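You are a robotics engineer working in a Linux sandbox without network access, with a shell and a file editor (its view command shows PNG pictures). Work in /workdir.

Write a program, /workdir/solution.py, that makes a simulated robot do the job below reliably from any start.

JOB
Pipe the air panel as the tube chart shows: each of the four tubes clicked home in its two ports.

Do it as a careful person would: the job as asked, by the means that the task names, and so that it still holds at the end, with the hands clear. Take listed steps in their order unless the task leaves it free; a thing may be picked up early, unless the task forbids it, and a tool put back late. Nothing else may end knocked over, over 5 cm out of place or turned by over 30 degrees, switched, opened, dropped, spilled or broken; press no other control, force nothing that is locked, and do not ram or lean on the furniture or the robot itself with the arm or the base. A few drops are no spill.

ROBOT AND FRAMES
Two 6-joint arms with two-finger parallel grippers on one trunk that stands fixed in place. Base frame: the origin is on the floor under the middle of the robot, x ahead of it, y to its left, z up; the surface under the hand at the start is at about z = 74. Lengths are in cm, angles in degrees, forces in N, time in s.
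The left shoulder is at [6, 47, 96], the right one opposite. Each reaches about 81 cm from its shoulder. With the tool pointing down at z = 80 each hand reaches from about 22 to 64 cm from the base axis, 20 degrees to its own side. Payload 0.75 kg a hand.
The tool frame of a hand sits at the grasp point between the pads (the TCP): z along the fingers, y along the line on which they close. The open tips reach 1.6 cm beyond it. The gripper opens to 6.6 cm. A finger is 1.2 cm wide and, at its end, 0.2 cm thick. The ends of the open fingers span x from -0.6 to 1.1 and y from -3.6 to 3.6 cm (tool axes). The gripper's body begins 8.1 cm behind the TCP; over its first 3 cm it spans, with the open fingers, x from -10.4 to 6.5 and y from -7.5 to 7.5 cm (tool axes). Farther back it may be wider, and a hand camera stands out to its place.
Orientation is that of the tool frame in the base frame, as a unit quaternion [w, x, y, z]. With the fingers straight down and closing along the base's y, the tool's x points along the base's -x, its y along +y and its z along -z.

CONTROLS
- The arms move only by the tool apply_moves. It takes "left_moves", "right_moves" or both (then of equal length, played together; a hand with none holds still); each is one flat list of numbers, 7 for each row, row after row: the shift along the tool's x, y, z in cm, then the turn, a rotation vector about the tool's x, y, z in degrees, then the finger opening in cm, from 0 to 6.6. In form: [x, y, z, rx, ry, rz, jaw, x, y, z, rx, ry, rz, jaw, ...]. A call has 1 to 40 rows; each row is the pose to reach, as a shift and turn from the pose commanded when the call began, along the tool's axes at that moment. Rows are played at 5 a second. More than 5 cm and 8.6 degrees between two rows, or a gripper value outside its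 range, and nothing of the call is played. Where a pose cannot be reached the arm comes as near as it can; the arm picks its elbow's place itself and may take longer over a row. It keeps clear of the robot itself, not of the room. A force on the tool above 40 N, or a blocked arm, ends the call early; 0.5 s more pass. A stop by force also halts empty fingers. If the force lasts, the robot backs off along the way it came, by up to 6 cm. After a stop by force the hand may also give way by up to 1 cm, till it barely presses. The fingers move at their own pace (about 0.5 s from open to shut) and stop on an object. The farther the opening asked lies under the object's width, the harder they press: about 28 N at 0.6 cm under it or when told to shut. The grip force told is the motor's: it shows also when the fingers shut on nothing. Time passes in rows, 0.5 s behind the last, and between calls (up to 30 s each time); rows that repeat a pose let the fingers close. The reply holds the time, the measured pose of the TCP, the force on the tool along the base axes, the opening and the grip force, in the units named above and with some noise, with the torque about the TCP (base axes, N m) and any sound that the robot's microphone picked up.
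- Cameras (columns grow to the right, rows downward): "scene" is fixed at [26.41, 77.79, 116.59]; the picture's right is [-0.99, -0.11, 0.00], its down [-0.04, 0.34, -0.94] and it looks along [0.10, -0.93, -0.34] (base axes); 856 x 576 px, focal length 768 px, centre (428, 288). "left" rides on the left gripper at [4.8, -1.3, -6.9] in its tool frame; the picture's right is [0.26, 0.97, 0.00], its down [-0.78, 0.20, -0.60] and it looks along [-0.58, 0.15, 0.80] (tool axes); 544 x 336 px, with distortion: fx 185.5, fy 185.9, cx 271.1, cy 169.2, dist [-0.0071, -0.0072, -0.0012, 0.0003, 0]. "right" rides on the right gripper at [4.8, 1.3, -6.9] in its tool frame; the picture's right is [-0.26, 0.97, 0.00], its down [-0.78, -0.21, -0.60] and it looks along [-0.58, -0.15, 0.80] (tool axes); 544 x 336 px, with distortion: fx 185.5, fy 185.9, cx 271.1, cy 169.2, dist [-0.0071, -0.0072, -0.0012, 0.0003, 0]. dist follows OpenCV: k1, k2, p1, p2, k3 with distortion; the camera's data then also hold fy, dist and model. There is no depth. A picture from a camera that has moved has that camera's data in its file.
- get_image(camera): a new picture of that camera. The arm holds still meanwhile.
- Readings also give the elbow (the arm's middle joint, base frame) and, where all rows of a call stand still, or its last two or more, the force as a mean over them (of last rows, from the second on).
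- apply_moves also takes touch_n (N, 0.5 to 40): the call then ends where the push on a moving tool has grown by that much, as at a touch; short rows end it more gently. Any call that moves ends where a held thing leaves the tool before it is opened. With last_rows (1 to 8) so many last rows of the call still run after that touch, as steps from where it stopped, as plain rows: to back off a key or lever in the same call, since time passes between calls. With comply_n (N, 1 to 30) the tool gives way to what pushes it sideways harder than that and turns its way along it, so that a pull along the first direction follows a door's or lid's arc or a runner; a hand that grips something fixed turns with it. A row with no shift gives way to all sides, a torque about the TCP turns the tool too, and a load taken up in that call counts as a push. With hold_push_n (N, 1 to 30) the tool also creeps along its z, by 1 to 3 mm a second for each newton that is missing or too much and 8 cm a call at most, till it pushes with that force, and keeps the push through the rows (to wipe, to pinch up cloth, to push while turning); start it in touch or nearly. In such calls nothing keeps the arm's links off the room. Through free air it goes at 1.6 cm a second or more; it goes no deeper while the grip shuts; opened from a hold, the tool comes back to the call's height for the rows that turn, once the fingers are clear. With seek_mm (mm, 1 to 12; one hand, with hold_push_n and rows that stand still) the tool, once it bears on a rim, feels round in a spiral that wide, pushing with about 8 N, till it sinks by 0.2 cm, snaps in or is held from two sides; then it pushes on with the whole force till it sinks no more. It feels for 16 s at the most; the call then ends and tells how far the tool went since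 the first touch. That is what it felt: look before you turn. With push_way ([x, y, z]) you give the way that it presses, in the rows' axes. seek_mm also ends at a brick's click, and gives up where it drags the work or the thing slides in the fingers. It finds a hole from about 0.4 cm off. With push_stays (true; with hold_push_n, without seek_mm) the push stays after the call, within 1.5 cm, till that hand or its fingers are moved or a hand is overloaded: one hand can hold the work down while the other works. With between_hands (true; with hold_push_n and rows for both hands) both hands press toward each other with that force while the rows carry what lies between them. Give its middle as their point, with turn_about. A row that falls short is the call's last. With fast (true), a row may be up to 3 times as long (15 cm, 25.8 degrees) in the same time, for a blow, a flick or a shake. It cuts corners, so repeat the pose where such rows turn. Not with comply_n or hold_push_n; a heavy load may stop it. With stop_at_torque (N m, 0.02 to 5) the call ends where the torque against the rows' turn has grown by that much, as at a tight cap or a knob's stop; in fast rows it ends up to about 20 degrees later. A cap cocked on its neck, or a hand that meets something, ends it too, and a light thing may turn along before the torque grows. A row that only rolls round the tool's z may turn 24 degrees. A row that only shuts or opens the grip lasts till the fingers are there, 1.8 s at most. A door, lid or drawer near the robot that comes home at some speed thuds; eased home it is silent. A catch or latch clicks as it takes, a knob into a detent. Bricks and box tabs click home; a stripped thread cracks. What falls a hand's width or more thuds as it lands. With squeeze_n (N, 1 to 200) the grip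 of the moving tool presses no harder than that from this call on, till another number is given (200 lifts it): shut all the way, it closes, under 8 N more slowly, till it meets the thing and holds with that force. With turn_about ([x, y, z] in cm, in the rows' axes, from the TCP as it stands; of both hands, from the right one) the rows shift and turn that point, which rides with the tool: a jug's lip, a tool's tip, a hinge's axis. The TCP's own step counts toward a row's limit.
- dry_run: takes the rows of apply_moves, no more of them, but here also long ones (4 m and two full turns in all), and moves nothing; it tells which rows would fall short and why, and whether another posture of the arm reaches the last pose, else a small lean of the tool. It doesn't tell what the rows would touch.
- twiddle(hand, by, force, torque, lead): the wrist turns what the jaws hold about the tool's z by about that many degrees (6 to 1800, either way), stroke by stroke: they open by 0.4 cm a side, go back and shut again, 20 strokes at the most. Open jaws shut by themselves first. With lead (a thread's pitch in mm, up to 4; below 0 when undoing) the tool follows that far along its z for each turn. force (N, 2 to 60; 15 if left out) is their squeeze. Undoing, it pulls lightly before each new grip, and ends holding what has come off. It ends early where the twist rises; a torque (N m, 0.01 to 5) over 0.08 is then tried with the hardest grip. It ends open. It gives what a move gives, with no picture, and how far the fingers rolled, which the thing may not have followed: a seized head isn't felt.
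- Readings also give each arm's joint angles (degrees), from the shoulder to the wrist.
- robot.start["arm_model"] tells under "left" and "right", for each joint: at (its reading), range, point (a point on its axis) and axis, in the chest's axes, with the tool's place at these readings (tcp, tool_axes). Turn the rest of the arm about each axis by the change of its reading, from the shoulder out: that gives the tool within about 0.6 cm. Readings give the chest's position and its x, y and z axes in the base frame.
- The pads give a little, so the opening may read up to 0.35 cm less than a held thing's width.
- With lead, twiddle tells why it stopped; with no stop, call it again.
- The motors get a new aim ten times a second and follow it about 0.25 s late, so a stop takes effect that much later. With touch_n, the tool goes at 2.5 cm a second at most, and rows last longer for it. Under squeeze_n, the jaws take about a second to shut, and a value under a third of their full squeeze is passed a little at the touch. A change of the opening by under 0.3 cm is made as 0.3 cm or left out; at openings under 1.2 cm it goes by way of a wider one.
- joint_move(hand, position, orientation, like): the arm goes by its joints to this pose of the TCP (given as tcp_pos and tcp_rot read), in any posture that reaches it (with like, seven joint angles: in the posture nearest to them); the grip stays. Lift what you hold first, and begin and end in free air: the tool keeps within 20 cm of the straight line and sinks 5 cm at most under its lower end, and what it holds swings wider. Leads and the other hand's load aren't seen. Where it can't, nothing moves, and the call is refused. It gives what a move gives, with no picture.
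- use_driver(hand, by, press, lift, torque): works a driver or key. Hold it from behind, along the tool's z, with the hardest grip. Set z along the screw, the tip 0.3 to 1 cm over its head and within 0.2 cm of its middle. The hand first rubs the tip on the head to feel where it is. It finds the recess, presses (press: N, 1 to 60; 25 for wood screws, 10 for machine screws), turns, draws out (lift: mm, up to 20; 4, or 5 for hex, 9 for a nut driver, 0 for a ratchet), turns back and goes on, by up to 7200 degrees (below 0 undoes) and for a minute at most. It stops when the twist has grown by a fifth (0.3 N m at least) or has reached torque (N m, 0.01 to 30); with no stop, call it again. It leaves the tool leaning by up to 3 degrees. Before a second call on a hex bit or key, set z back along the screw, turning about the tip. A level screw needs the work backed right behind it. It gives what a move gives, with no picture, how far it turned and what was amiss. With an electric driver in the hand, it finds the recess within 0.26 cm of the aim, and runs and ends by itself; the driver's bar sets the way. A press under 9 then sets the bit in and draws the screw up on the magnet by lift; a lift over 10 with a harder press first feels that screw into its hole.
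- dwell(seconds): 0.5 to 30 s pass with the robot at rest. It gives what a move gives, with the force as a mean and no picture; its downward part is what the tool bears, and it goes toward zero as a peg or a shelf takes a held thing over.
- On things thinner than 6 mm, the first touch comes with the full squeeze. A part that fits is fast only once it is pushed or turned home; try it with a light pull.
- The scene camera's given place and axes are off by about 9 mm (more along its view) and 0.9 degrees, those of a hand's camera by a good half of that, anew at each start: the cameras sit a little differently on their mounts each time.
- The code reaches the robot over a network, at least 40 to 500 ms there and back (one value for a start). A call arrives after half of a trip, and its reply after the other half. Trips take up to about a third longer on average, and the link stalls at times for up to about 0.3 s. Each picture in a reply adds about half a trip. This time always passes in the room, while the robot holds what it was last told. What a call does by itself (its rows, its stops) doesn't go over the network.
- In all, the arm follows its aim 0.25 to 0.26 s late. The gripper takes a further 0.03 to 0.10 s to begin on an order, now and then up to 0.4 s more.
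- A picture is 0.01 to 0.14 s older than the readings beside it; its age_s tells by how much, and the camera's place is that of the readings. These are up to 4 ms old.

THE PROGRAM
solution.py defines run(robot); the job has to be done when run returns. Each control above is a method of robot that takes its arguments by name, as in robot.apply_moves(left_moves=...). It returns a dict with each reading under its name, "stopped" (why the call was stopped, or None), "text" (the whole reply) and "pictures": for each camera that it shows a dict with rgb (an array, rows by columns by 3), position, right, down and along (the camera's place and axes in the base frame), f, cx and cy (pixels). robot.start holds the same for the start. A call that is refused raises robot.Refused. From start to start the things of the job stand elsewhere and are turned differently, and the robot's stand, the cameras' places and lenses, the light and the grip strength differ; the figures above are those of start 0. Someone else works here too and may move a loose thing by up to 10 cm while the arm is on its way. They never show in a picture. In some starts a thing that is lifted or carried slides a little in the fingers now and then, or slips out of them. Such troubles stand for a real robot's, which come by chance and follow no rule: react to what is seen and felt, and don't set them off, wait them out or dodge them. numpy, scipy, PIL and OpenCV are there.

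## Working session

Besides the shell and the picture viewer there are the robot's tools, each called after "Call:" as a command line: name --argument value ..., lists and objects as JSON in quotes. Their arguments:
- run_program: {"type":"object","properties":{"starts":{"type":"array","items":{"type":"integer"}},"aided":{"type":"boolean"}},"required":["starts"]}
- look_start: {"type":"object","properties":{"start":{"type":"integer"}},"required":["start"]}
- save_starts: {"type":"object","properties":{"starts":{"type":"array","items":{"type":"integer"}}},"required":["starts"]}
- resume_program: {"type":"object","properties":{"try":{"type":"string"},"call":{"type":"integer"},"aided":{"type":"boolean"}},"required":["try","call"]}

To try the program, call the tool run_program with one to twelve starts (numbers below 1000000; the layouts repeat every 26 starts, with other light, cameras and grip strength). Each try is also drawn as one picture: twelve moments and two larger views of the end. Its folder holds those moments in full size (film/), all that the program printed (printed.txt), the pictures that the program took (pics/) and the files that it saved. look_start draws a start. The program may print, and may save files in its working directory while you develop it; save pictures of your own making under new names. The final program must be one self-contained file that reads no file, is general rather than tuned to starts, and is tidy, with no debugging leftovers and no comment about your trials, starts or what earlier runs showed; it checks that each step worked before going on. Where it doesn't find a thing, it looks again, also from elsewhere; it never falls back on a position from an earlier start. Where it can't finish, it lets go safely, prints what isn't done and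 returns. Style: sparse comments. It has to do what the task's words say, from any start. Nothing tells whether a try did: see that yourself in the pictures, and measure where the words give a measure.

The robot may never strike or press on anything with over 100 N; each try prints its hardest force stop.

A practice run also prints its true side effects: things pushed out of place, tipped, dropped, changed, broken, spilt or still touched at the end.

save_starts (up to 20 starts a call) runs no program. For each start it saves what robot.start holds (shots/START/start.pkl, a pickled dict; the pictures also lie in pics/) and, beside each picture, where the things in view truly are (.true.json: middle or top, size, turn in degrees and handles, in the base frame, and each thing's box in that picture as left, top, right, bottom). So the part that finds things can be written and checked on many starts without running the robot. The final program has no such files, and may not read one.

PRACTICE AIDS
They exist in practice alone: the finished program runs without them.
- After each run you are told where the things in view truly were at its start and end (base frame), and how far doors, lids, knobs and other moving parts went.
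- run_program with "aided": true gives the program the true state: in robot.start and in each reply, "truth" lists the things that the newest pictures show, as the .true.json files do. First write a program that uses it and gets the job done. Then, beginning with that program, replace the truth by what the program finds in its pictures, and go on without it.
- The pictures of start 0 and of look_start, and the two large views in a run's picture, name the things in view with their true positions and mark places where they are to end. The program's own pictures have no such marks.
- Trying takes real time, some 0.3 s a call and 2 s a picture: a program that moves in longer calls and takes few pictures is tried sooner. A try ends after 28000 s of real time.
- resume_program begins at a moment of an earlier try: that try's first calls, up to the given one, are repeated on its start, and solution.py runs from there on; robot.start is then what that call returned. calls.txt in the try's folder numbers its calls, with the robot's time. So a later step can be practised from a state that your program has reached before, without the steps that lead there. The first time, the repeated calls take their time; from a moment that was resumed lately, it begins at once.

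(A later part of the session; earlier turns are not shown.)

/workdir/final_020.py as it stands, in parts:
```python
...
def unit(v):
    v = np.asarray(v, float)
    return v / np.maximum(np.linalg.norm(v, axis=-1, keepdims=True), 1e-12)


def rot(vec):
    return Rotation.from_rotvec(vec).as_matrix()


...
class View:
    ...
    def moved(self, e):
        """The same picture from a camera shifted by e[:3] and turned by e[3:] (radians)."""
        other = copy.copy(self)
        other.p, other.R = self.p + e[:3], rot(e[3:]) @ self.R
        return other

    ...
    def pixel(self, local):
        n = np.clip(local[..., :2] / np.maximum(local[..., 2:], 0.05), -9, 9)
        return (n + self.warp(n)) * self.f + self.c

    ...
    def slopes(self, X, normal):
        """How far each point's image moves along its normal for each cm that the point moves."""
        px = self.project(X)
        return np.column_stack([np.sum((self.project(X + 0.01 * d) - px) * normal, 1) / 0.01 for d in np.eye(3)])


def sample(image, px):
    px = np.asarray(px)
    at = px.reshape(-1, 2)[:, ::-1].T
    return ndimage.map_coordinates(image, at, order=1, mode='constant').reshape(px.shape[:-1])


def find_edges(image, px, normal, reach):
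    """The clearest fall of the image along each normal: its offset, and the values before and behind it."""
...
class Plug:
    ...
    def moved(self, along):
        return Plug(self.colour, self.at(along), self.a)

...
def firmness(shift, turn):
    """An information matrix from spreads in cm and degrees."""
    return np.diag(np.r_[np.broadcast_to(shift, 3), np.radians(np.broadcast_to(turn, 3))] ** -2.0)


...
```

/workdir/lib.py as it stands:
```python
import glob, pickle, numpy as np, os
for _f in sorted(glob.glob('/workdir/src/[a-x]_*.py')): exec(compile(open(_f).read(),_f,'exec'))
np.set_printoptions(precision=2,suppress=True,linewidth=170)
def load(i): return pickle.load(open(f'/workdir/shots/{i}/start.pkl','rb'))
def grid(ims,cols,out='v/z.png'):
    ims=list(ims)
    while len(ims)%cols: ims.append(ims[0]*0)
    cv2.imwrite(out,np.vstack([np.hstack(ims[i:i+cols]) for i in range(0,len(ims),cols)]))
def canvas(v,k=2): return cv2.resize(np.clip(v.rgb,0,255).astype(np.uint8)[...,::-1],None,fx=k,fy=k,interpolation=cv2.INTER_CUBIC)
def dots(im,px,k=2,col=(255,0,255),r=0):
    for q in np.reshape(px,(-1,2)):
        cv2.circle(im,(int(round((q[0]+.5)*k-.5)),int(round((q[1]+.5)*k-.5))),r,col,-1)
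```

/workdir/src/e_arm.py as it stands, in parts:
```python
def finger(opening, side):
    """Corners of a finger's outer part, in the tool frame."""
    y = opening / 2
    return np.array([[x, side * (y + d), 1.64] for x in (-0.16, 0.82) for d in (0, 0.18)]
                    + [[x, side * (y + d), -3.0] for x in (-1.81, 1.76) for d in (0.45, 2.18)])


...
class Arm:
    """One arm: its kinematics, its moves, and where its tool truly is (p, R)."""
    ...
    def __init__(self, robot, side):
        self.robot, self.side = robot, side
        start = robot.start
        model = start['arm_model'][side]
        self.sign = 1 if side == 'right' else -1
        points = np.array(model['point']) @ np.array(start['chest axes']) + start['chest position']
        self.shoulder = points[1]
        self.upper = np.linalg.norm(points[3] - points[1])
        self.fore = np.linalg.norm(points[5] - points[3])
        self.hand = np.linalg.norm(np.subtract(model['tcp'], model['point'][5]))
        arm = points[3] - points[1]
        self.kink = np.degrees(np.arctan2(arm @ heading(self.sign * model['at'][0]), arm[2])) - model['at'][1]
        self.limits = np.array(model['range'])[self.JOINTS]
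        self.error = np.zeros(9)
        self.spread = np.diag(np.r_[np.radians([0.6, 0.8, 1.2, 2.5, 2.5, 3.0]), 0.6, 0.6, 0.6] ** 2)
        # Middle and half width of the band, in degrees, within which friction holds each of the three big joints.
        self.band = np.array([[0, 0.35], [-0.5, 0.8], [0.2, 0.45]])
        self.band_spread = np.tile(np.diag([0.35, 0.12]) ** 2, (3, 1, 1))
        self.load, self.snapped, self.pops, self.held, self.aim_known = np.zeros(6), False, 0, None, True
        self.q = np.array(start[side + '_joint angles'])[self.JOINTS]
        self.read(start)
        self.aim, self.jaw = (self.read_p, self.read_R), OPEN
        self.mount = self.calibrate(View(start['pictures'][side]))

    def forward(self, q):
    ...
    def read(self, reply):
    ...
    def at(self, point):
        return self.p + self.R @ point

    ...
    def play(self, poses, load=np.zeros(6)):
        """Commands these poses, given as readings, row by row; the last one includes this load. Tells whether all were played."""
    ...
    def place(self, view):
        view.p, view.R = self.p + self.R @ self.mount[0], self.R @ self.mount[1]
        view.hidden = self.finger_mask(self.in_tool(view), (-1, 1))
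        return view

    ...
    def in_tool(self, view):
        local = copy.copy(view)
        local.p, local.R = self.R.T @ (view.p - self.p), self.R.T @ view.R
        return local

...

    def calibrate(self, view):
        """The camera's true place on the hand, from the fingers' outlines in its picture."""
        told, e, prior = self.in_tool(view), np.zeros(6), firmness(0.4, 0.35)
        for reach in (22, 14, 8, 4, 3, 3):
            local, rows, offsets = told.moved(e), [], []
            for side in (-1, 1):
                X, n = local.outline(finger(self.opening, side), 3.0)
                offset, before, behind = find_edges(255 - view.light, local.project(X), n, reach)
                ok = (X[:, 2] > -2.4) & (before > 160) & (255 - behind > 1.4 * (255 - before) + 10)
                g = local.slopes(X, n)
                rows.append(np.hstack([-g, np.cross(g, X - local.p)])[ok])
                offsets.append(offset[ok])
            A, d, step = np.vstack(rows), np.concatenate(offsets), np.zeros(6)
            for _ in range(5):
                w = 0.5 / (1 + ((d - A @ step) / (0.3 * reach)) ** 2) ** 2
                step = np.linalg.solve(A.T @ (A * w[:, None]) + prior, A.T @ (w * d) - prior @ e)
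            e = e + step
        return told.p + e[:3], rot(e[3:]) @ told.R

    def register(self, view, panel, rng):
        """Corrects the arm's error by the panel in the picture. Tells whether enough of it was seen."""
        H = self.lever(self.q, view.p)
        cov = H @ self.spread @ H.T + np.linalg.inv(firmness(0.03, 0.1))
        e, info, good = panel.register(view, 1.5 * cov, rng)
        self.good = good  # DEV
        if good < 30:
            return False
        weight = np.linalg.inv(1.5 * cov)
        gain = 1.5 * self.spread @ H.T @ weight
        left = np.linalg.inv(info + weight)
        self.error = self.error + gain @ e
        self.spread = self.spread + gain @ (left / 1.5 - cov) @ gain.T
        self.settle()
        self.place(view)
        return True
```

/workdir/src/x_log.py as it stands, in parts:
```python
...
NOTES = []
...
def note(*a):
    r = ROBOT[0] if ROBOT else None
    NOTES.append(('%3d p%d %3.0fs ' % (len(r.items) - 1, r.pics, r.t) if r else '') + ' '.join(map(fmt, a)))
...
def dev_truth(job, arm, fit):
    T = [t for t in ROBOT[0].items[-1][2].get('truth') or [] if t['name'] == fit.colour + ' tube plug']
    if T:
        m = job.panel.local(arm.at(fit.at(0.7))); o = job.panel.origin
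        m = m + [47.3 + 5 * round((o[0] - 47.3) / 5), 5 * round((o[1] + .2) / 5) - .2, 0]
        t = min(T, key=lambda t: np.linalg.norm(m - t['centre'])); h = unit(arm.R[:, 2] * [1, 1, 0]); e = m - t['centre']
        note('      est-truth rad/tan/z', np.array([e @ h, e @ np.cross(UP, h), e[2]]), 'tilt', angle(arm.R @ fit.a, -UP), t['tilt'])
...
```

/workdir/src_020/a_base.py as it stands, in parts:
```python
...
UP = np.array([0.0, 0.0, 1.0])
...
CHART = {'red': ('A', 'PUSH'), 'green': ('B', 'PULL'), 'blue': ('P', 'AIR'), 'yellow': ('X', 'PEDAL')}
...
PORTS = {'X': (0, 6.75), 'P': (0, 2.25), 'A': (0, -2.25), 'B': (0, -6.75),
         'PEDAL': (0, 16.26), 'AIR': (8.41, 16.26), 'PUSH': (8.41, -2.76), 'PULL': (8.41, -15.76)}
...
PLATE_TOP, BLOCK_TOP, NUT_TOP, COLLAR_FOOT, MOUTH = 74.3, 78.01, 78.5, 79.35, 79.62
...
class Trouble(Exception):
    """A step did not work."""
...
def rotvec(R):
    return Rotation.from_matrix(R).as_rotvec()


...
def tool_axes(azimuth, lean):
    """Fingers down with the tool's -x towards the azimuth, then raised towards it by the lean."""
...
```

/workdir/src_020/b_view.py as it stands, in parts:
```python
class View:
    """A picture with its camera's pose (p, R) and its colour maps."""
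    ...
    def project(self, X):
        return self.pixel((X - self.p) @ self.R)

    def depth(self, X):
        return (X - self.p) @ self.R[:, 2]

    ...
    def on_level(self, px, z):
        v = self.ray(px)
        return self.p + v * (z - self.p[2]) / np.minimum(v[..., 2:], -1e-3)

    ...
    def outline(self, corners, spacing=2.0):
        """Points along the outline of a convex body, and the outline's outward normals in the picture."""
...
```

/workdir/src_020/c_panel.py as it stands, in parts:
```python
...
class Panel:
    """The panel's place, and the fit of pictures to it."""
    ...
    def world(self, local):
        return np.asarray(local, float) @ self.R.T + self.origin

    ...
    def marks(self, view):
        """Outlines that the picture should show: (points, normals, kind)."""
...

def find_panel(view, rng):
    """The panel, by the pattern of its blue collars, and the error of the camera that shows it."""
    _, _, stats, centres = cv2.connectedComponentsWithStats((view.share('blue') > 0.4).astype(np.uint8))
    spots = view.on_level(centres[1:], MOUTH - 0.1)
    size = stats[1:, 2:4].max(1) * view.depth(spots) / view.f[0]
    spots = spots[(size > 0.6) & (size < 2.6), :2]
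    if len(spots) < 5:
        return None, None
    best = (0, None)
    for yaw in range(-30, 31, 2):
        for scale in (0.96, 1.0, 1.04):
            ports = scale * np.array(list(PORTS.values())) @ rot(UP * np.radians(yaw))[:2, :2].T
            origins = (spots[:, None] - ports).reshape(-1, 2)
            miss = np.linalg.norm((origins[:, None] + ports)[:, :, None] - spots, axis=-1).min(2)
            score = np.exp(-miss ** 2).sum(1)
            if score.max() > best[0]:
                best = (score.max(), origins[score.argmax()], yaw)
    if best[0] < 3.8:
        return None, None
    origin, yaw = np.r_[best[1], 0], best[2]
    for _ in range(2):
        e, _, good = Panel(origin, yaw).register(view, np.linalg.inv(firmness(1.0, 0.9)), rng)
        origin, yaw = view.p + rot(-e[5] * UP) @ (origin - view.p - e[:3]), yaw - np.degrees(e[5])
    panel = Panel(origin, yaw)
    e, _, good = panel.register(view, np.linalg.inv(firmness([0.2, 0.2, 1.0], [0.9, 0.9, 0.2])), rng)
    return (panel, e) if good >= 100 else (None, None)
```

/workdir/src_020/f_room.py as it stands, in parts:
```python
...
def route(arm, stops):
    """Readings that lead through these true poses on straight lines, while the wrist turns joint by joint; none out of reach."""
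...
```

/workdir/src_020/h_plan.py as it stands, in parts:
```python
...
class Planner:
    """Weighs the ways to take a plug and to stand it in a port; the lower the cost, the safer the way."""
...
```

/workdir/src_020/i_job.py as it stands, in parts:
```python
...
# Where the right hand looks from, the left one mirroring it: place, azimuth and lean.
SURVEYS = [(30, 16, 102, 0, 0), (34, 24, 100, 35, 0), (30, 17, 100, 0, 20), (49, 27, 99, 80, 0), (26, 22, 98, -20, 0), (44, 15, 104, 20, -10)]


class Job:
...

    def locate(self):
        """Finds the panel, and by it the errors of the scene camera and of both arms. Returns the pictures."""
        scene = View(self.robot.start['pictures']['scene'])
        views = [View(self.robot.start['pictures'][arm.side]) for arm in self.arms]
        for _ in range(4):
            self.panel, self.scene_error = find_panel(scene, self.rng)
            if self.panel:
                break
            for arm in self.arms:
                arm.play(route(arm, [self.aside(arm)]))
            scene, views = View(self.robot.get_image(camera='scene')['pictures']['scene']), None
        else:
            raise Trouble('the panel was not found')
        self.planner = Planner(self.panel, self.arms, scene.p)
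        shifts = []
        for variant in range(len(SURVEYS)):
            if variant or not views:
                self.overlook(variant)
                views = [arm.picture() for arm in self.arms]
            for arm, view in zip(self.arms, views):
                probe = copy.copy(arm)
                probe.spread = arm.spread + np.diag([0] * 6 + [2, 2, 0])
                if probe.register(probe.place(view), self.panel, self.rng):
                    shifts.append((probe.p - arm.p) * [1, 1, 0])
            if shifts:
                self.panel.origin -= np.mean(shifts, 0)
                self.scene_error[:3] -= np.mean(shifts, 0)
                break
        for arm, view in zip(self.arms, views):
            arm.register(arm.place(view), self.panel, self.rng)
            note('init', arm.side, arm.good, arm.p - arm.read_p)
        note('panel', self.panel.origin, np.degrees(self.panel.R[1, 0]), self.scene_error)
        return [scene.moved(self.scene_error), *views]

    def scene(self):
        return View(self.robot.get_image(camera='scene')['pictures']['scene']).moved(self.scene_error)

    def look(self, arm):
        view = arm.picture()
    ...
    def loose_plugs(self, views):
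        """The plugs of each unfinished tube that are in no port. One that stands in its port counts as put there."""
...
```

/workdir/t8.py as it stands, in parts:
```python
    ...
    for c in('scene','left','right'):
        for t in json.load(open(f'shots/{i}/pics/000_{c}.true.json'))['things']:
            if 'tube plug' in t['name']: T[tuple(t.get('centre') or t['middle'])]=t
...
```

```bash
cd /workdir && grep -E '====|!!!!|lay |init|panel|  look|est-truth' runs/025_start267/notes.txt | cut -c1-130 | head -150
```

```text
  0 p0   0s init left 120 [-0.27 0.45 1.47]
  0 p0   0s init right 146 [-0.16 -0.51 0.07]
  0 p0   0s panel [47.65 -0.84 0.00] -0.19 [0.54 2.54 0.37 -0.00 0.02 -0.00]
  1 p0   0s ==== pipe right blue [32.35 1.77 74.76] 52 [0.00 0.00 -1.00] None 5.36 0
  6 p1  13s   look right 0 [0.00 0.00 0.00]
  6 p1  13s !!!! trouble the plug cannot be taken this way
 15 p3  24s   look left 115 [0.00 -0.01 0.14]
 16 p4  24s   look right 93 [0.12 0.03 -0.06]
 22 p6  28s   look left 195 [-0.53 -0.08 -0.11]
 23 p7  28s   look right 174 [0.16 -0.16 0.05]
 24 p7  28s ==== pipe right blue [43.98 -26.69 74.76] 52 [0.00 0.00 -1.00] None 5.63 0
 29 p8  42s   look right 18 [0.00 0.00 0.00]
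 31 p9  45s   look right 0 [0.00 0.00 0.00]
 36 p10  54s   look right 0 [0.00 0.00 0.00]
 36 p10  54s       est-truth rad/tan/z [-0.25 0.02 0.07] tilt 90.59 89
 39 p11  57s   look right 75 [-0.07 0.01 -0.12]
 39 p11  57s       est-truth rad/tan/z [-0.23 0.00 -0.18] tilt 90.52 89
 39 p11  57s lay [34.65 7.93 76.23] [0.00 1.00 -0.00]
 43 p12  72s   look right 24 [0.00 0.00 0.00]
 53 p14  89s   look left 124 [0.40 0.10 0.05]
 54 p15  89s   look right 90 [0.12 0.13 0.14]
 55 p15  89s ==== pipe left red [37.39 19.04 74.76] 52 [0.00 0.00 -1.00] A 4.11 0
 60 p16 102s   look left 21 [0.00 0.00 0.00]
 62 p17 105s   look left 25 [0.00 0.00 0.00]
 63 p17 107s !!!! trouble something is in the way of the fingers
 72 p19 121s   look left 118 [0.05 0.04 0.04]
 73 p20 121s   look right 83 [-0.01 0.06 0.03]
 79 p22 128s   look left 133 [0.21 0.16 0.04]
 80 p23 128s   look right 101 [-0.03 -0.04 0.04]
 81 p23 128s ==== pipe right red [38.76 -12.25 74.76] 68 [0.00 0.00 -1.00] A 7.15 0
 86 p24 140s   look right 134 [0.06 -0.18 -0.07]
 88 p25 143s   look right 17 [0.00 0.00 0.00]
 93 p26 151s   look right 41 [0.01 0.02 -0.00]
 93 p26 151s       est-truth rad/tan/z [-0.07 -0.07 0.04] tilt 89.98 90
 96 p27 161s   look right 258 [0.05 -0.11 0.01]
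 97 p28 161s       est-truth rad/tan/z [-0.01 0.02 0.04] tilt 0.69 1
 99 p29 163s   look right 269 [-0.02 0.01 0.00]
100 p30 163s       est-truth rad/tan/z [0.02 0.00 -0.04] tilt 0.74 1
112 p31 192s   look right 281 [-0.01 -0.03 -0.01]
113 p32 192s       est-truth rad/tan/z [0.01 0.06 0.01] tilt 0.37 2
117 p33 199s   look right 229 [0.00 -0.02 -0.02]
126 p34 217s   look right 293 [0.01 0.04 0.01]
134 p36 228s   look left 113 [-0.11 -0.13 0.00]
135 p37 228s   look right 92 [0.10 0.18 0.06]
136 p37 228s ==== pipe right red [38.66 16.10 75.64] 68 [0.72 0.42 -0.56] PUSH 4.62 0
141 p38 237s   look right 72 [0.04 -0.02 0.04]
143 p39 241s   look right 36 [0.01 -0.02 -0.00]
149 p40 251s   look right 12 [0.00 0.00 0.00]
149 p40 251s       est-truth rad/tan/z [0.06 0.06 -0.04] tilt 59.06 60
153 p41 263s   look right 71 [0.05 -0.15 -0.23]
154 p42 263s       est-truth rad/tan/z [0.04 -0.05 -0.02] tilt 0.59 2
156 p43 266s   look right 81 [-0.09 0.04 0.14]
157 p44 266s       est-truth rad/tan/z [0.06 -0.02 -0.02] tilt 1.40 1
165 p45 284s   look right 131 [0.03 -0.06 0.10]
166 p46 284s       est-truth rad/tan/z [0.04 0.02 0.12] tilt 1.25 3
170 p47 292s   look right 100 [0.01 0.02 -0.01]
178 p48 308s   look right 136 [-0.02 -0.02 0.00]
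186 p50 321s   look left 119 [-0.01 -0.03 0.03]
187 p51 321s   look right 95 [0.23 0.09 0.02]
188 p51 321s ==== pipe right blue [30.18 -21.77 74.76] 52 [0.00 0.00 -1.00] P 1.93 0
193 p52 334s   look right 31 [0.04 -0.02 0.08]
195 p53 337s   look right 16 [0.00 0.00 0.00]
200 p54 345s   look right 17 [0.00 0.00 0.00]
200 p54 345s       est-truth rad/tan/z [0.04 -0.01 -0.20] tilt 87.81 90
203 p55 354s   look right 304 [0.06 -0.01 0.04]
204 p56 354s       est-truth rad/tan/z [0.41 0.00 -0.13] tilt 1.80 3
206 p57 356s   look right 380 [-0.00 0.00 0.00]
207 p58 356s       est-truth rad/tan/z [0.04 0.03 0.05] tilt 2.41 5
221 p59 391s   look right 303 [-0.01 0.01 0.01]
222 p60 391s       est-truth rad/tan/z [0.09 0.01 0.06] tilt 6.72 9
226 p61 398s   look right 329 [0.01 -0.02 -0.01]
234 p62 414s   look right 390 [-0.01 0.02 -0.01]
242 p64 423s   look left 112 [0.00 -0.01 0.05]
243 p65 423s   look right 91 [-0.01 0.01 -0.06]
244 p65 423s ==== pipe left blue [41.51 19.61 75.68] 60 [0.48 0.00 -0.88] AIR 3.69 0
249 p66 430s   look left 52 [-0.38 0.09 0.12]
251 p67 433s   look left 22 [0.00 0.00 0.00]
256 p68 441s   look left 48 [-0.02 0.01 -0.04]
256 p68 441s       est-truth rad/tan/z [0.10 -0.15 -0.04] tilt 54.79 57
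256 p68 441s !!!! trouble the plug has slid in the fingers
256 p68 441s lay [35.38 16.60 77.82] [-0.57 0.65 -0.50]
259 p69 446s   look left 32 [0.22 0.12 0.06]
271 p71 460s   look left 102 [-0.01 -0.19 -0.05]
272 p72 460s   look right 90 [0.00 0.07 0.03]
278 p74 465s   look left 165 [-0.38 -0.03 -0.10]
279 p75 465s   look right 158 [0.07 -0.11 0.04]
280 p75 465s ==== pipe left blue [34.46 17.51 76.07] 52 [0.61 -0.24 -0.75] AIR 3.69 0
285 p76 474s   look left 56 [0.17 0.22 0.04]
287 p77 476s   look left 28 [0.00 0.00 0.00]
291 p77 484s !!!! trouble the fingers missed the plug
300 p79 494s   look left 109 [0.16 -0.14 0.02]
301 p80 494s   look right 90 [-0.05 0.17 0.03]
307 p82 500s   look left 105 [0.21 0.19 -0.08]
308 p83 500s   look right 84 [-0.09 -0.08 -0.01]
309 p83 500s ==== pipe left blue [34.22 17.32 76.02] 60 [0.65 0.05 -0.75] AIR 6.37 0
314 p84 508s   look left 45 [-0.25 -0.17 -0.19]
316 p85 511s   look left 35 [-0.07 -0.07 0.05]
319 p85 516s !!!! trouble the fingers missed the plug
328 p87 526s   look left 101 [0.05 0.02 0.18]
329 p88 526s   look right 88 [0.08 0.09 -0.06]
335 p90 530s   look left 163 [-0.33 0.08 -0.18]
336 p91 530s   look right 150 [-0.02 -0.10 0.02]
337 p91 530s ==== pipe left blue [34.10 16.77 76.04] 68 [0.68 0.34 -0.65] AIR 9.91 0
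342 p92 538s   look left 17 [0.00 0.00 0.00]
344 p93 541s   look left 9 [0.00 0.00 0.00]
347 p93 546s !!!! trouble the fingers missed the plug
356 p95 556s   look left 105 [0.32 0.07 0.12]
357 p96 556s   look right 86 [0.01 0.12 0.02]
363 p98 562s   look left 102 [0.20 0.20 -0.03]
364 p99 562s   look right 85 [-0.08 -0.07 0.01]
365 p99 562s ==== pipe left blue [34.16 16.58 76.01] 52 [0.55 -0.45 -0.71] AIR 12.56 0
370 p100 571s   look left 62 [-0.09 0.34 -0.03]
372 p101 574s   look left 29 [0.00 0.00 0.00]
375 p101 579s !!!! trouble the fingers missed the plug
384 p103 589s   look left 106 [-0.02 -0.23 0.10]
385 p104 589s   look right 85 [0.03 0.06 0.03]
391 p106 594s   look left 170 [-0.31 -0.05 -0.10]
392 p107 594s   look right 152 [-0.02 -0.13 -0.04]
399 p109 604s   look left 101 [0.40 0.19 -0.03]
400 p110 604s   look right 82 [-0.02 0.04 0.02]
407 p112 615s   look left 165 [-0.41 -0.04 -0.11]
408 p113 615s   look right 146 [0.07 -0.07 0.02]
409 p113 615s ==== pipe left blue [33.86 16.51 76.03] 60 [0.24 -0.85 -0.47] AIR 15.58 0
414 p114 629s   look left 50 [0.37 0.46 -0.47]
416 p115 631s   look left 28 [0.00 0.00 0.00]
420 p115 639s !!!! trouble the fingers missed the plug
429 p117 651s   look left 113 [0.02 0.35 0.31]
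430 p118 651s   look right 87 [-0.03 0.12 -0.04]
436 p120 657s   look left 112 [0.12 0.15 -0.02]
437 p121 657s   look right 88 [-0.06 -0.01 0.03]
444 p123 663s   look left 113 [0.03 0.01 -0.02]
445 p124 663s   look right 87 [-0.00 0.02 0.01]
452 p126 674s   look left 166 [-0.41 -0.09 -0.09]
453 p127 674s   look right 134 [0.02 -0.04 -0.02]
454 p127 674s ==== pipe left blue [31.85 14.88 75.63] 52 [0.09 -0.55 -0.83] AIR 14.77 0
459 p128 688s   look left 102 [1.31 -0.00 0.29]
461 p129 690s   look left 57 [0.04 0.01 0.12]
462 p129 693s !!!! trouble something is in the way of the fingers
471 p131 704s   look left 106 [-0.50 -0.28 -0.03]
472 p132 704s   look right 81 [0.02 0.08 -0.00]
478 p134 709s   look left 150 [-0.43 -0.07 -0.20]
479 p135 709s   look right 144 [-0.02 -0.11 -0.03]
486 p137 719s   look left 106 [0.34 0.39 -0.09]
487 p138 719s   look right 79 [-0.03 0.02 0.04]
494 p140 730s   look left 151 [-0.52 -0.14 -0.16]
495 p141 730s   look right 143 [0.04 -0.04 -0.05]
496 p141 730s ==== pipe right blue [32.50 15.92 75.40] 52 [0.81 -0.06 -0.58] None 19.71 0
501 p141 742s !!!! trouble out of reach
511 p143 755s   look left 128 [0.29 0.06 0.03]
512 p144 755s   look right 74 [-0.03 0.08 0.07]
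```

```bash
cd /workdir && cat > t13.py <<'E'
from lib import *
import sys
d=sys.argv[1]
s=pickle.load(open(f'runs/{d}/log.pkl','rb'))[0][2]
class F: start=s
ims=[]
for side in ('left','right'):
    a=Arm(F,side); v=View(s['pictures'][side]); t=a.in_tool(v)
    print(side,a.mount[0]-t.p,np.degrees(rotvec(a.mount[1]@t.R.T)),a.opening)
    im=canvas(v,2); l=copy.copy(v); l.p,l.R=a.mount
    for sd in (-1,1):
        X,n=l.outline(finger(a.opening,sd),3); dots(im,l.project(X),2,(0,0,255),1); dots(im,t.project(X),2,(0,255,0),1)
    j=Job(F); vs=j.locate(); w=vs[1+(side=='right')]
    for X,n,k in j.panel.marks(w): dots(im,w.project(X),2,(255,0,255),0)
    ims.append(im)
grid(ims,1)
E
python3 t13.py 025_start267; awk '$1>=280 && $1<=320' runs/025_start267/notes.txt | grep -E 'plug|down|grip' | cut -c1-150
```

```text
left [0.39 0.31 0.5 ] [-0.09 -0.    0.1 ] 6.6
right [ 0.33 -0.01 -0.19] [ 0.03  0.05 -0.01] 6.6
285 p76 474s   plug [34.41 17.35 75.99] [-0.69 0.31 -0.66] 0.86 off [-1.53 -0.23 3.45] [1.38 0.17 -1.84]
287 p77 476s   plug [34.39 17.38 76.06] [-0.68 0.32 -0.66] 0.89 off [0.47 -0.21 0.04] [0.75 -0.07 -1.41]
289 p77 481s   down [-0.32 0.16 0.31]
290 p77 483s   down [-0.21 0.04 0.23] [-7.10 5.10 11.00]
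291 p77 484s   grip 1.07
291 p77 484s !!!! trouble the fingers missed the plug
314 p84 508s   plug [34.38 17.33 76.04] [-0.74 0.25 -0.63] 0.62 off [-1.71 0.38 3.04] [0.50 0.20 0.46]
316 p85 511s   plug [34.33 17.30 76.07] [-0.73 0.25 -0.63] 0.83 off [-0.20 -0.16 -0.07] [-0.03 -0.48 -0.81]
317 p85 513s   down [-0.36 0.03 0.37]
318 p85 515s   down [-0.18 -0.17 0.34] [-8.10 6.20 12.30]
319 p85 516s   grip 1.04
319 p85 516s !!!! trouble the fingers missed the plug
```

View /workdir/v/z.png

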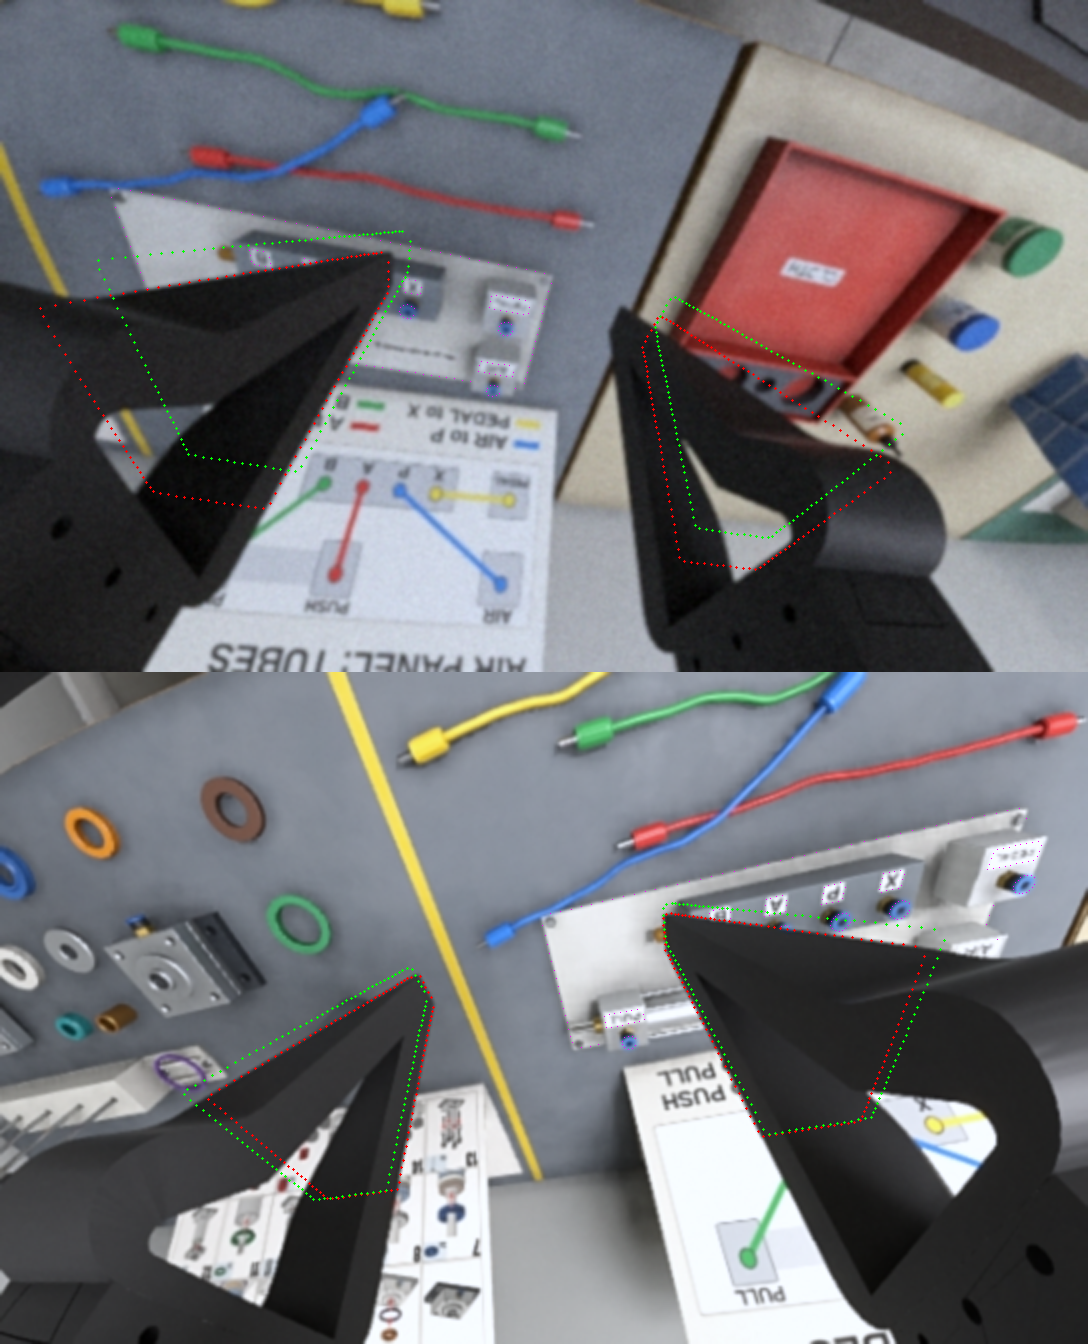

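```bash
cd /workdir && python3 - <<'E'
s=open('src/e_arm.py').read()
a=s.index("    def calibrate(self, view):"); b=s.index("    def register(self, view, panel, rng):")
s=s[:a]+'''    def calibrate(self, view, rng):
        """Finds the camera's true place on the hand from the fingers' outlines. Tells whether they bear it out."""
        told = self.in_tool(view)
        fingers = [finger(self.opening, side) for side in (-1, 1)]
        X, n = (np.vstack(part) for part in zip(*(told.outline(corners, 6.0) for corners in fingers)))
        X, n = X[X[:, 2] > -2.4], n[X[:, 2] > -2.4]
        shade = cv2.GaussianBlur(np.log(view.rgb.max(2) + 20), (0, 0), 1.5)
        shifts = rng.normal(size=(8000, 3)) * 0.5
        px = told.pixel((X - told.p - shifts[:, None]) @ told.R)
        score = np.clip(sample(shade, px + 4 * n) - sample(shade, px - 4 * n), -0.5, 0.5).mean(1)
        fits = [self.fit_mount(told, fingers, np.r_[shift, 0, 0, 0]) for shift in shifts[np.argsort(-score)[:6]]]
        e, share = max(fits, key=lambda fit: fit[1])
        self.mount = told.p + e[:3], rot(e[3:]) @ told.R
        self.share = share, e, [f[1] for f in fits]  # DEV
        return share > 0.5

    @staticmethod
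    def fit_mount(told, fingers, e):
        """The camera's error, refined from e, and the share of the fingers' outlines that then lies on edges."""
        prior = firmness(0.4, 0.35)
        for reach in (8, 5, 4, 3, 3):
            local, rows, offsets, count = told.moved(e), [], [], 0
            for corners in fingers:
                X, n = local.outline(corners, 3.0)
                X, n = X[X[:, 2] > -2.4], n[X[:, 2] > -2.4]
                offset, before, behind = find_edges(255 - told.light, local.project(X), n, reach)
                ok = (before > 160) & (255 - behind > 1.4 * (255 - before) + 10)
                g = local.slopes(X, n)
                rows.append(np.hstack([-g, np.cross(g, X - local.p)])[ok])
                offsets.append(offset[ok])
                count += len(X)
            A, d, step = np.vstack(rows), np.concatenate(offsets), np.zeros(6)
            for _ in range(5):
                w = 0.5 / (1 + ((d - A @ step) / (0.3 * reach)) ** 2) ** 2
                step = np.linalg.solve(A.T @ (A * w[:, None]) + prior, A.T @ (w * d) - prior @ e)
            e = e + step
        return e, np.sum(np.abs(d - A @ step) < 0.9) / count

'''+s[b:]
s=s.replace("        self.mount = self.calibrate(View(start['pictures'][side]))\n","        self.mount = None\n")
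open('src/e_arm.py','w').write(s)
E
cat > t14.py <<'E'
from lib import *
import sys
old={}; exec(open('final_020.py').read(),old)
S=[(i,load(i)) for i in list(range(26))+list(range(100,180))]+[(267,pickle.load(open('runs/025_start267/log.pkl','rb'))[0][2])]
rng=np.random.default_rng(0); R=[]
for i,s in S:
    class F: start=s
    for side in ('left','right'):
        a=Arm(F,side); t0=time.time(); a.calibrate(View(s['pictures'][side]),rng); o=old['Arm'](F,side)
        d=np.linalg.norm(a.mount[0]-o.mount[0]); R.append((a.share[0],d,*a.share[1][:3],*np.degrees(a.share[1][3:])))
        if d>0.04 or a.share[0]<0.6 or min(a.share[2])<a.share[0]-.1: print(i,side,'%.2f d %.2f'%(a.share[0],d),a.share[1][:3],np.array(a.share[2]),'%.2f'%(time.time()-t0))
R=np.array(R); print(np.percentile(R,[0,5,50,95,100],0),R.std(0))
E
python3 t14.py
```

```text
115 left 0.88 d 1.41 [-0.96  0.18 -0.02] [0.88 0.88 0.88 0.88 0.88 0.88] 0.16
120 right 0.94 d 1.14 [-0.87  0.78 -0.19] [0.94 0.94 0.94 0.94 0.94 0.94] 0.15
267 left 0.90 d 1.81 [ 1.18  0.68 -1.08] [0.9 0.9 0.9 0.9 0.9 0.9] 0.15
[[ 0.75  0.   -1.06 -0.89 -1.28 -0.56 -0.45 -0.64]
 [ 0.82  0.   -0.67 -0.49 -0.81 -0.29 -0.3  -0.38]
 [ 0.93  0.    0.04 -0.01 -0.04 -0.03 -0.04  0.  ]
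 [ 0.99  0.    0.81  0.54  0.71  0.29  0.22  0.37]
 [ 1.    1.81  1.26  0.78  0.99  0.42  0.48  0.62]] [0.05 0.17 0.46 0.32 0.49 0.16 0.15 0.23]
```

```bash
cd /workdir && sed -i 's/shifts = rng.normal(size=(8000, 3)) \* 0.5/shifts = rng.normal(size=(12000, 3)) * 0.7/' src/e_arm.py && cat > t15.py <<'E'
from lib import *
import sys
old={}; exec(open('final_020.py').read(),old)
rng=np.random.default_rng(0)
for s,side in ((load(115),'left'),(load(120),'right'),(pickle.load(open('runs/025_start267/log.pkl','rb'))[0][2],'left')):
    class F: start=s
    a=Arm(F,side); o=old['Arm'](F,side); told=a.in_tool(View(s['pictures'][side]))
    print('wrong share',a.fit_mount(told,[finger(a.opening,k) for k in (-1,1)],np.r_[o.mount[0]-told.p,0,0,0]))
bad=0
for i in range(100,180):
    s=load(i)
    class F: start=s
    for side in ('left','right'):
        a=Arm(F,side); v=View(s['pictures'][side]); a.calibrate(v,rng); m=a.mount[0]
        v.p=a.at(m)+unit(rng.normal(size=3))*2.2
        a.calibrate(v,rng)
        if np.linalg.norm(a.mount[0]-m)>0.12: print(i,side,a.mount[0]-m,a.share[0])
E
python3 t15.py
```

```text
wrong share (array([-0.96,  0.19, -0.02, -0.  , -0.  , -0.  ]), np.float64(0.8814814814814815))
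wrong share (array([ 0.21,  0.45, -0.04, -0.  , -0.  , -0.  ]), np.float64(0.2463768115942029))
wrong share (array([ 0.38,  0.31,  0.51, -0.  , -0.  ,  0.  ]), np.float64(0.45774647887323944))
```

```bash
cd /workdir && python3 - <<'E'
s=open('src/e_arm.py').read()
s=s.replace('''        self.mount = told.p + e[:3], rot(e[3:]) @ told.R
        self.share = share, e, [f[1] for f in fits]  # DEV
        return share > 0.5
''','''        self.share = share, e, [f[1] for f in fits]  # DEV
        if share > 0.6:
            self.mount = told.p + e[:3], rot(e[3:]) @ told.R
''').replace("from the fingers' outlines. Tells whether they bear it out.","from the fingers' outlines, if the picture shows them well.")
open('src/e_arm.py','w').write(s)
s=open('src/c_panel.py').read()
s=s[:s.index("def find_panel(")]+'''def collar_pattern(view):
    """Roughly where the blue collars in a picture put the panel: its origin and yaw, or None."""
    _, _, stats, centres = cv2.connectedComponentsWithStats((view.share('blue') > 0.4).astype(np.uint8))
    best = (3.5, None)
    for pitch in np.arange(-4, 4.1, 0.5):
        spots = view.moved(np.r_[0, 0, 0, np.radians(pitch) * view.R[:, 0]]).on_level(centres[1:], MOUTH - 0.1)
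        size = stats[1:, 2:4].max(1) * view.depth(spots) / view.f[0]
        spots = spots[(size > 0.6) & (size < 2.6), :2]
        for yaw in range(-30, 31, 2) if len(spots) >= 4 else ():
            ports = np.array(list(PORTS.values())) @ rot(UP * np.radians(yaw))[:2, :2].T
            origins = (spots[:, None] - ports).reshape(-1, 2)
            miss = np.linalg.norm((origins[:, None] + ports)[:, :, None] - spots, axis=-1).min(2)
            score = np.exp(-miss ** 2).sum(1) - 0.03 * pitch ** 2
            if score.max() > best[0]:
                best = (score.max(), (np.r_[origins[score.argmax()], 0], yaw))
    return best[1]


def find_panel(scene, guides, rng):
    """The panel as the scene camera shows it, and that camera's error; each of the guide pictures may tell where to begin."""
    for origin, yaw in filter(None, map(collar_pattern, guides)):
        for shift, turn in ((1.5, 1.5), (1.0, 1.2), (1.0, 1.2)):
            e = Panel(origin, yaw).register(scene, np.linalg.inv(firmness(shift, turn)), rng)[0]
            origin, yaw = scene.p + rot(-e[5] * UP) @ (origin - scene.p - e[:3]), yaw - np.degrees(e[5])
        panel = Panel(origin, yaw)
        e, _, good = panel.register(scene, np.linalg.inv(firmness([0.2, 0.2, 1.2], [1.2, 1.2, 0.2])), rng)
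        panel.good = good  # DEV
        if good >= 100:
            return panel, e
    return None, None
'''
open('src/c_panel.py','w').write(s)
s=open('src/i_job.py').read()
a=s.index("    def locate(self):"); b=s.index("    def scene(self):")
s=s[:a]+'''    def locate(self):
        """Finds the panel, from other places if need be. Returns the pictures that showed it."""
        pictures = self.robot.start['pictures']
        for x, y, z, azimuth, lean in LOOKOUTS:
            scene, *views = (View(pictures[name]) for name in ('scene', 'left', 'right'))
            if self.take_bearings(scene, views):
                self.planner = Planner(self.panel, self.arms, scene.p)
                return [scene.moved(self.scene_error), *views]
            for arm in self.arms:
                arm.play(route(arm, [(np.array([x, -y * arm.sign, z]), tool_axes(azimuth * arm.sign, lean))]))
            pictures = {name: self.robot.get_image(camera=name)['pictures'][name] for name in pictures}
        raise Trouble('the panel was not found')

    def take_bearings(self, scene, views):
        """Finds the panel, and the errors of the cameras and of the arms. Tells whether the pictures sufficed."""
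        for arm, view in zip(self.arms, views):
            arm.calibrate(view, self.rng)
        if not all(arm.mount for arm in self.arms):
            return False
        views = [arm.place(view) for arm, view in zip(self.arms, views)]
        self.panel, self.scene_error = find_panel(scene, [scene, *views], self.rng)
        shifts = []
        for arm, view in zip(self.arms, views) if self.panel else ():
            probe = copy.copy(arm)
            probe.spread = arm.spread + np.diag([0] * 6 + [2, 2, 0])
            if probe.register(view, self.panel, self.rng):
                shifts.append((probe.p - arm.p) * [1, 1, 0])
        if not shifts:
            return False
        self.panel.origin -= np.mean(shifts, 0)
        self.scene_error[:3] -= np.mean(shifts, 0)
        for arm, view in zip(self.arms, views):
            arm.register(arm.place(view), self.panel, self.rng)
            note('init', arm.side, arm.good, arm.p - arm.read_p, arm.share[0])
        note('panel', self.panel.origin, np.degrees(self.panel.R[1, 0]), self.scene_error, self.panel.good, *shifts)
        return True

'''+s[b:]
s=s.replace("(44, 15, 104, 20, -10)]\n","(44, 15, 104, 20, -10)]\nLOOKOUTS = [(30, 16, 102, 0, 0), (34, 24, 102, 35, 0), (30, 17, 102, 0, 20), (26, 36, 112, 20, 0), (26, 22, 102, -20, 0), (30, 16, 106, 0, 0)]\n")
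open('src/i_job.py','w').write(s)
E
cat > t11.py <<'E'
from lib import *
import sys, json
def truth(i,c):
    d=json.load(open(f'shots/{i}/pics/000_{c}.true.json')); return d if isinstance(d,list) else d.get('things',d)
for i in map(int,sys.argv[1:]):
    class F:
        start=load(i); Refused=KeyError
    T={(t['name'],tuple(t.get('centre',()))):t for c in ('scene','left','right') for t in truth(i,c)}
    NOTES.clear(); t0=time.time()
    try:
        j=Job(F); v=j.locate(); t1=time.time(); L=j.loose_plugs(v)
    except Exception as e:
        print(i,'FAIL',repr(e)); continue
    o=j.panel.origin; P0=Panel([47.3 + 5 * round((o[0] - 47.3) / 5), 5 * round((o[1] + .2) / 5) - .2],0)
    err=[];miss=[];res=[]
    for c in CHART:
        P=[j.panel.world(P0.local(np.array(k[1]))) for k in T if k[0]==c+' tube plug']
        for p in L[c]:
            e=min(np.linalg.norm(p.at(.7)-q) for q in P); err.append(e)
            if e>1.2: miss.append((c,'false %.1f'%e,p.c.round(1)))
        if len(L[c])<2: miss.append((c,len(L[c])))
    for c,w in zip(('scene','left','right'),v):
        r=[np.linalg.norm(w.project(j.panel.world(P0.local(np.array(t['centre']))))-np.reshape(t['box'],(2,2)).mean(0)) for t in truth(i,c) if 'plug' in t['name'] and min(t['box'][:2])>2]
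        res.append(np.median(r) if r else 0)
    print(i,i%26,(o-P0.origin)[:2],'yaw %.1f'%np.degrees(j.panel.R[1,0]),j.panel.good,[a.good for a in j.arms],np.array([a.share[0] for a in j.arms]),'px',np.array(res),'err %.1f'%np.median(err),'%.1fs'%(t1-t0),miss)
E
(python3 t11.py $(seq 100 139) > /tmp/a.txt 2>&1 &  python3 t11.py $(seq 140 179) > /tmp/b.txt 2>&1; wait); cat /tmp/a.txt /tmp/b.txt | cut -c1-170
```

```text
Traceback (most recent call last):
  File "/workdir/t11.py", line 23, in <module>
    r=[np.linalg.norm(w.project(j.panel.world(P0.local(np.array(t['centre']))))-np.reshape(t['box'],(2,2)).mean(0)) for t in truth(i,c) if 'plug' in t['name'] and min(t['
                                                                                                                                                                       ~^^
KeyError: 'box'
Traceback (most recent call last):
  File "/workdir/t11.py", line 23, in <module>
    r=[np.linalg.norm(w.project(j.panel.world(P0.local(np.array(t['centre']))))-np.reshape(t['box'],(2,2)).mean(0)) for t in truth(i,c) if 'plug' in t['name'] and min(t['
                                                                                                                                                                       ~^^
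KeyError: 'box'
```

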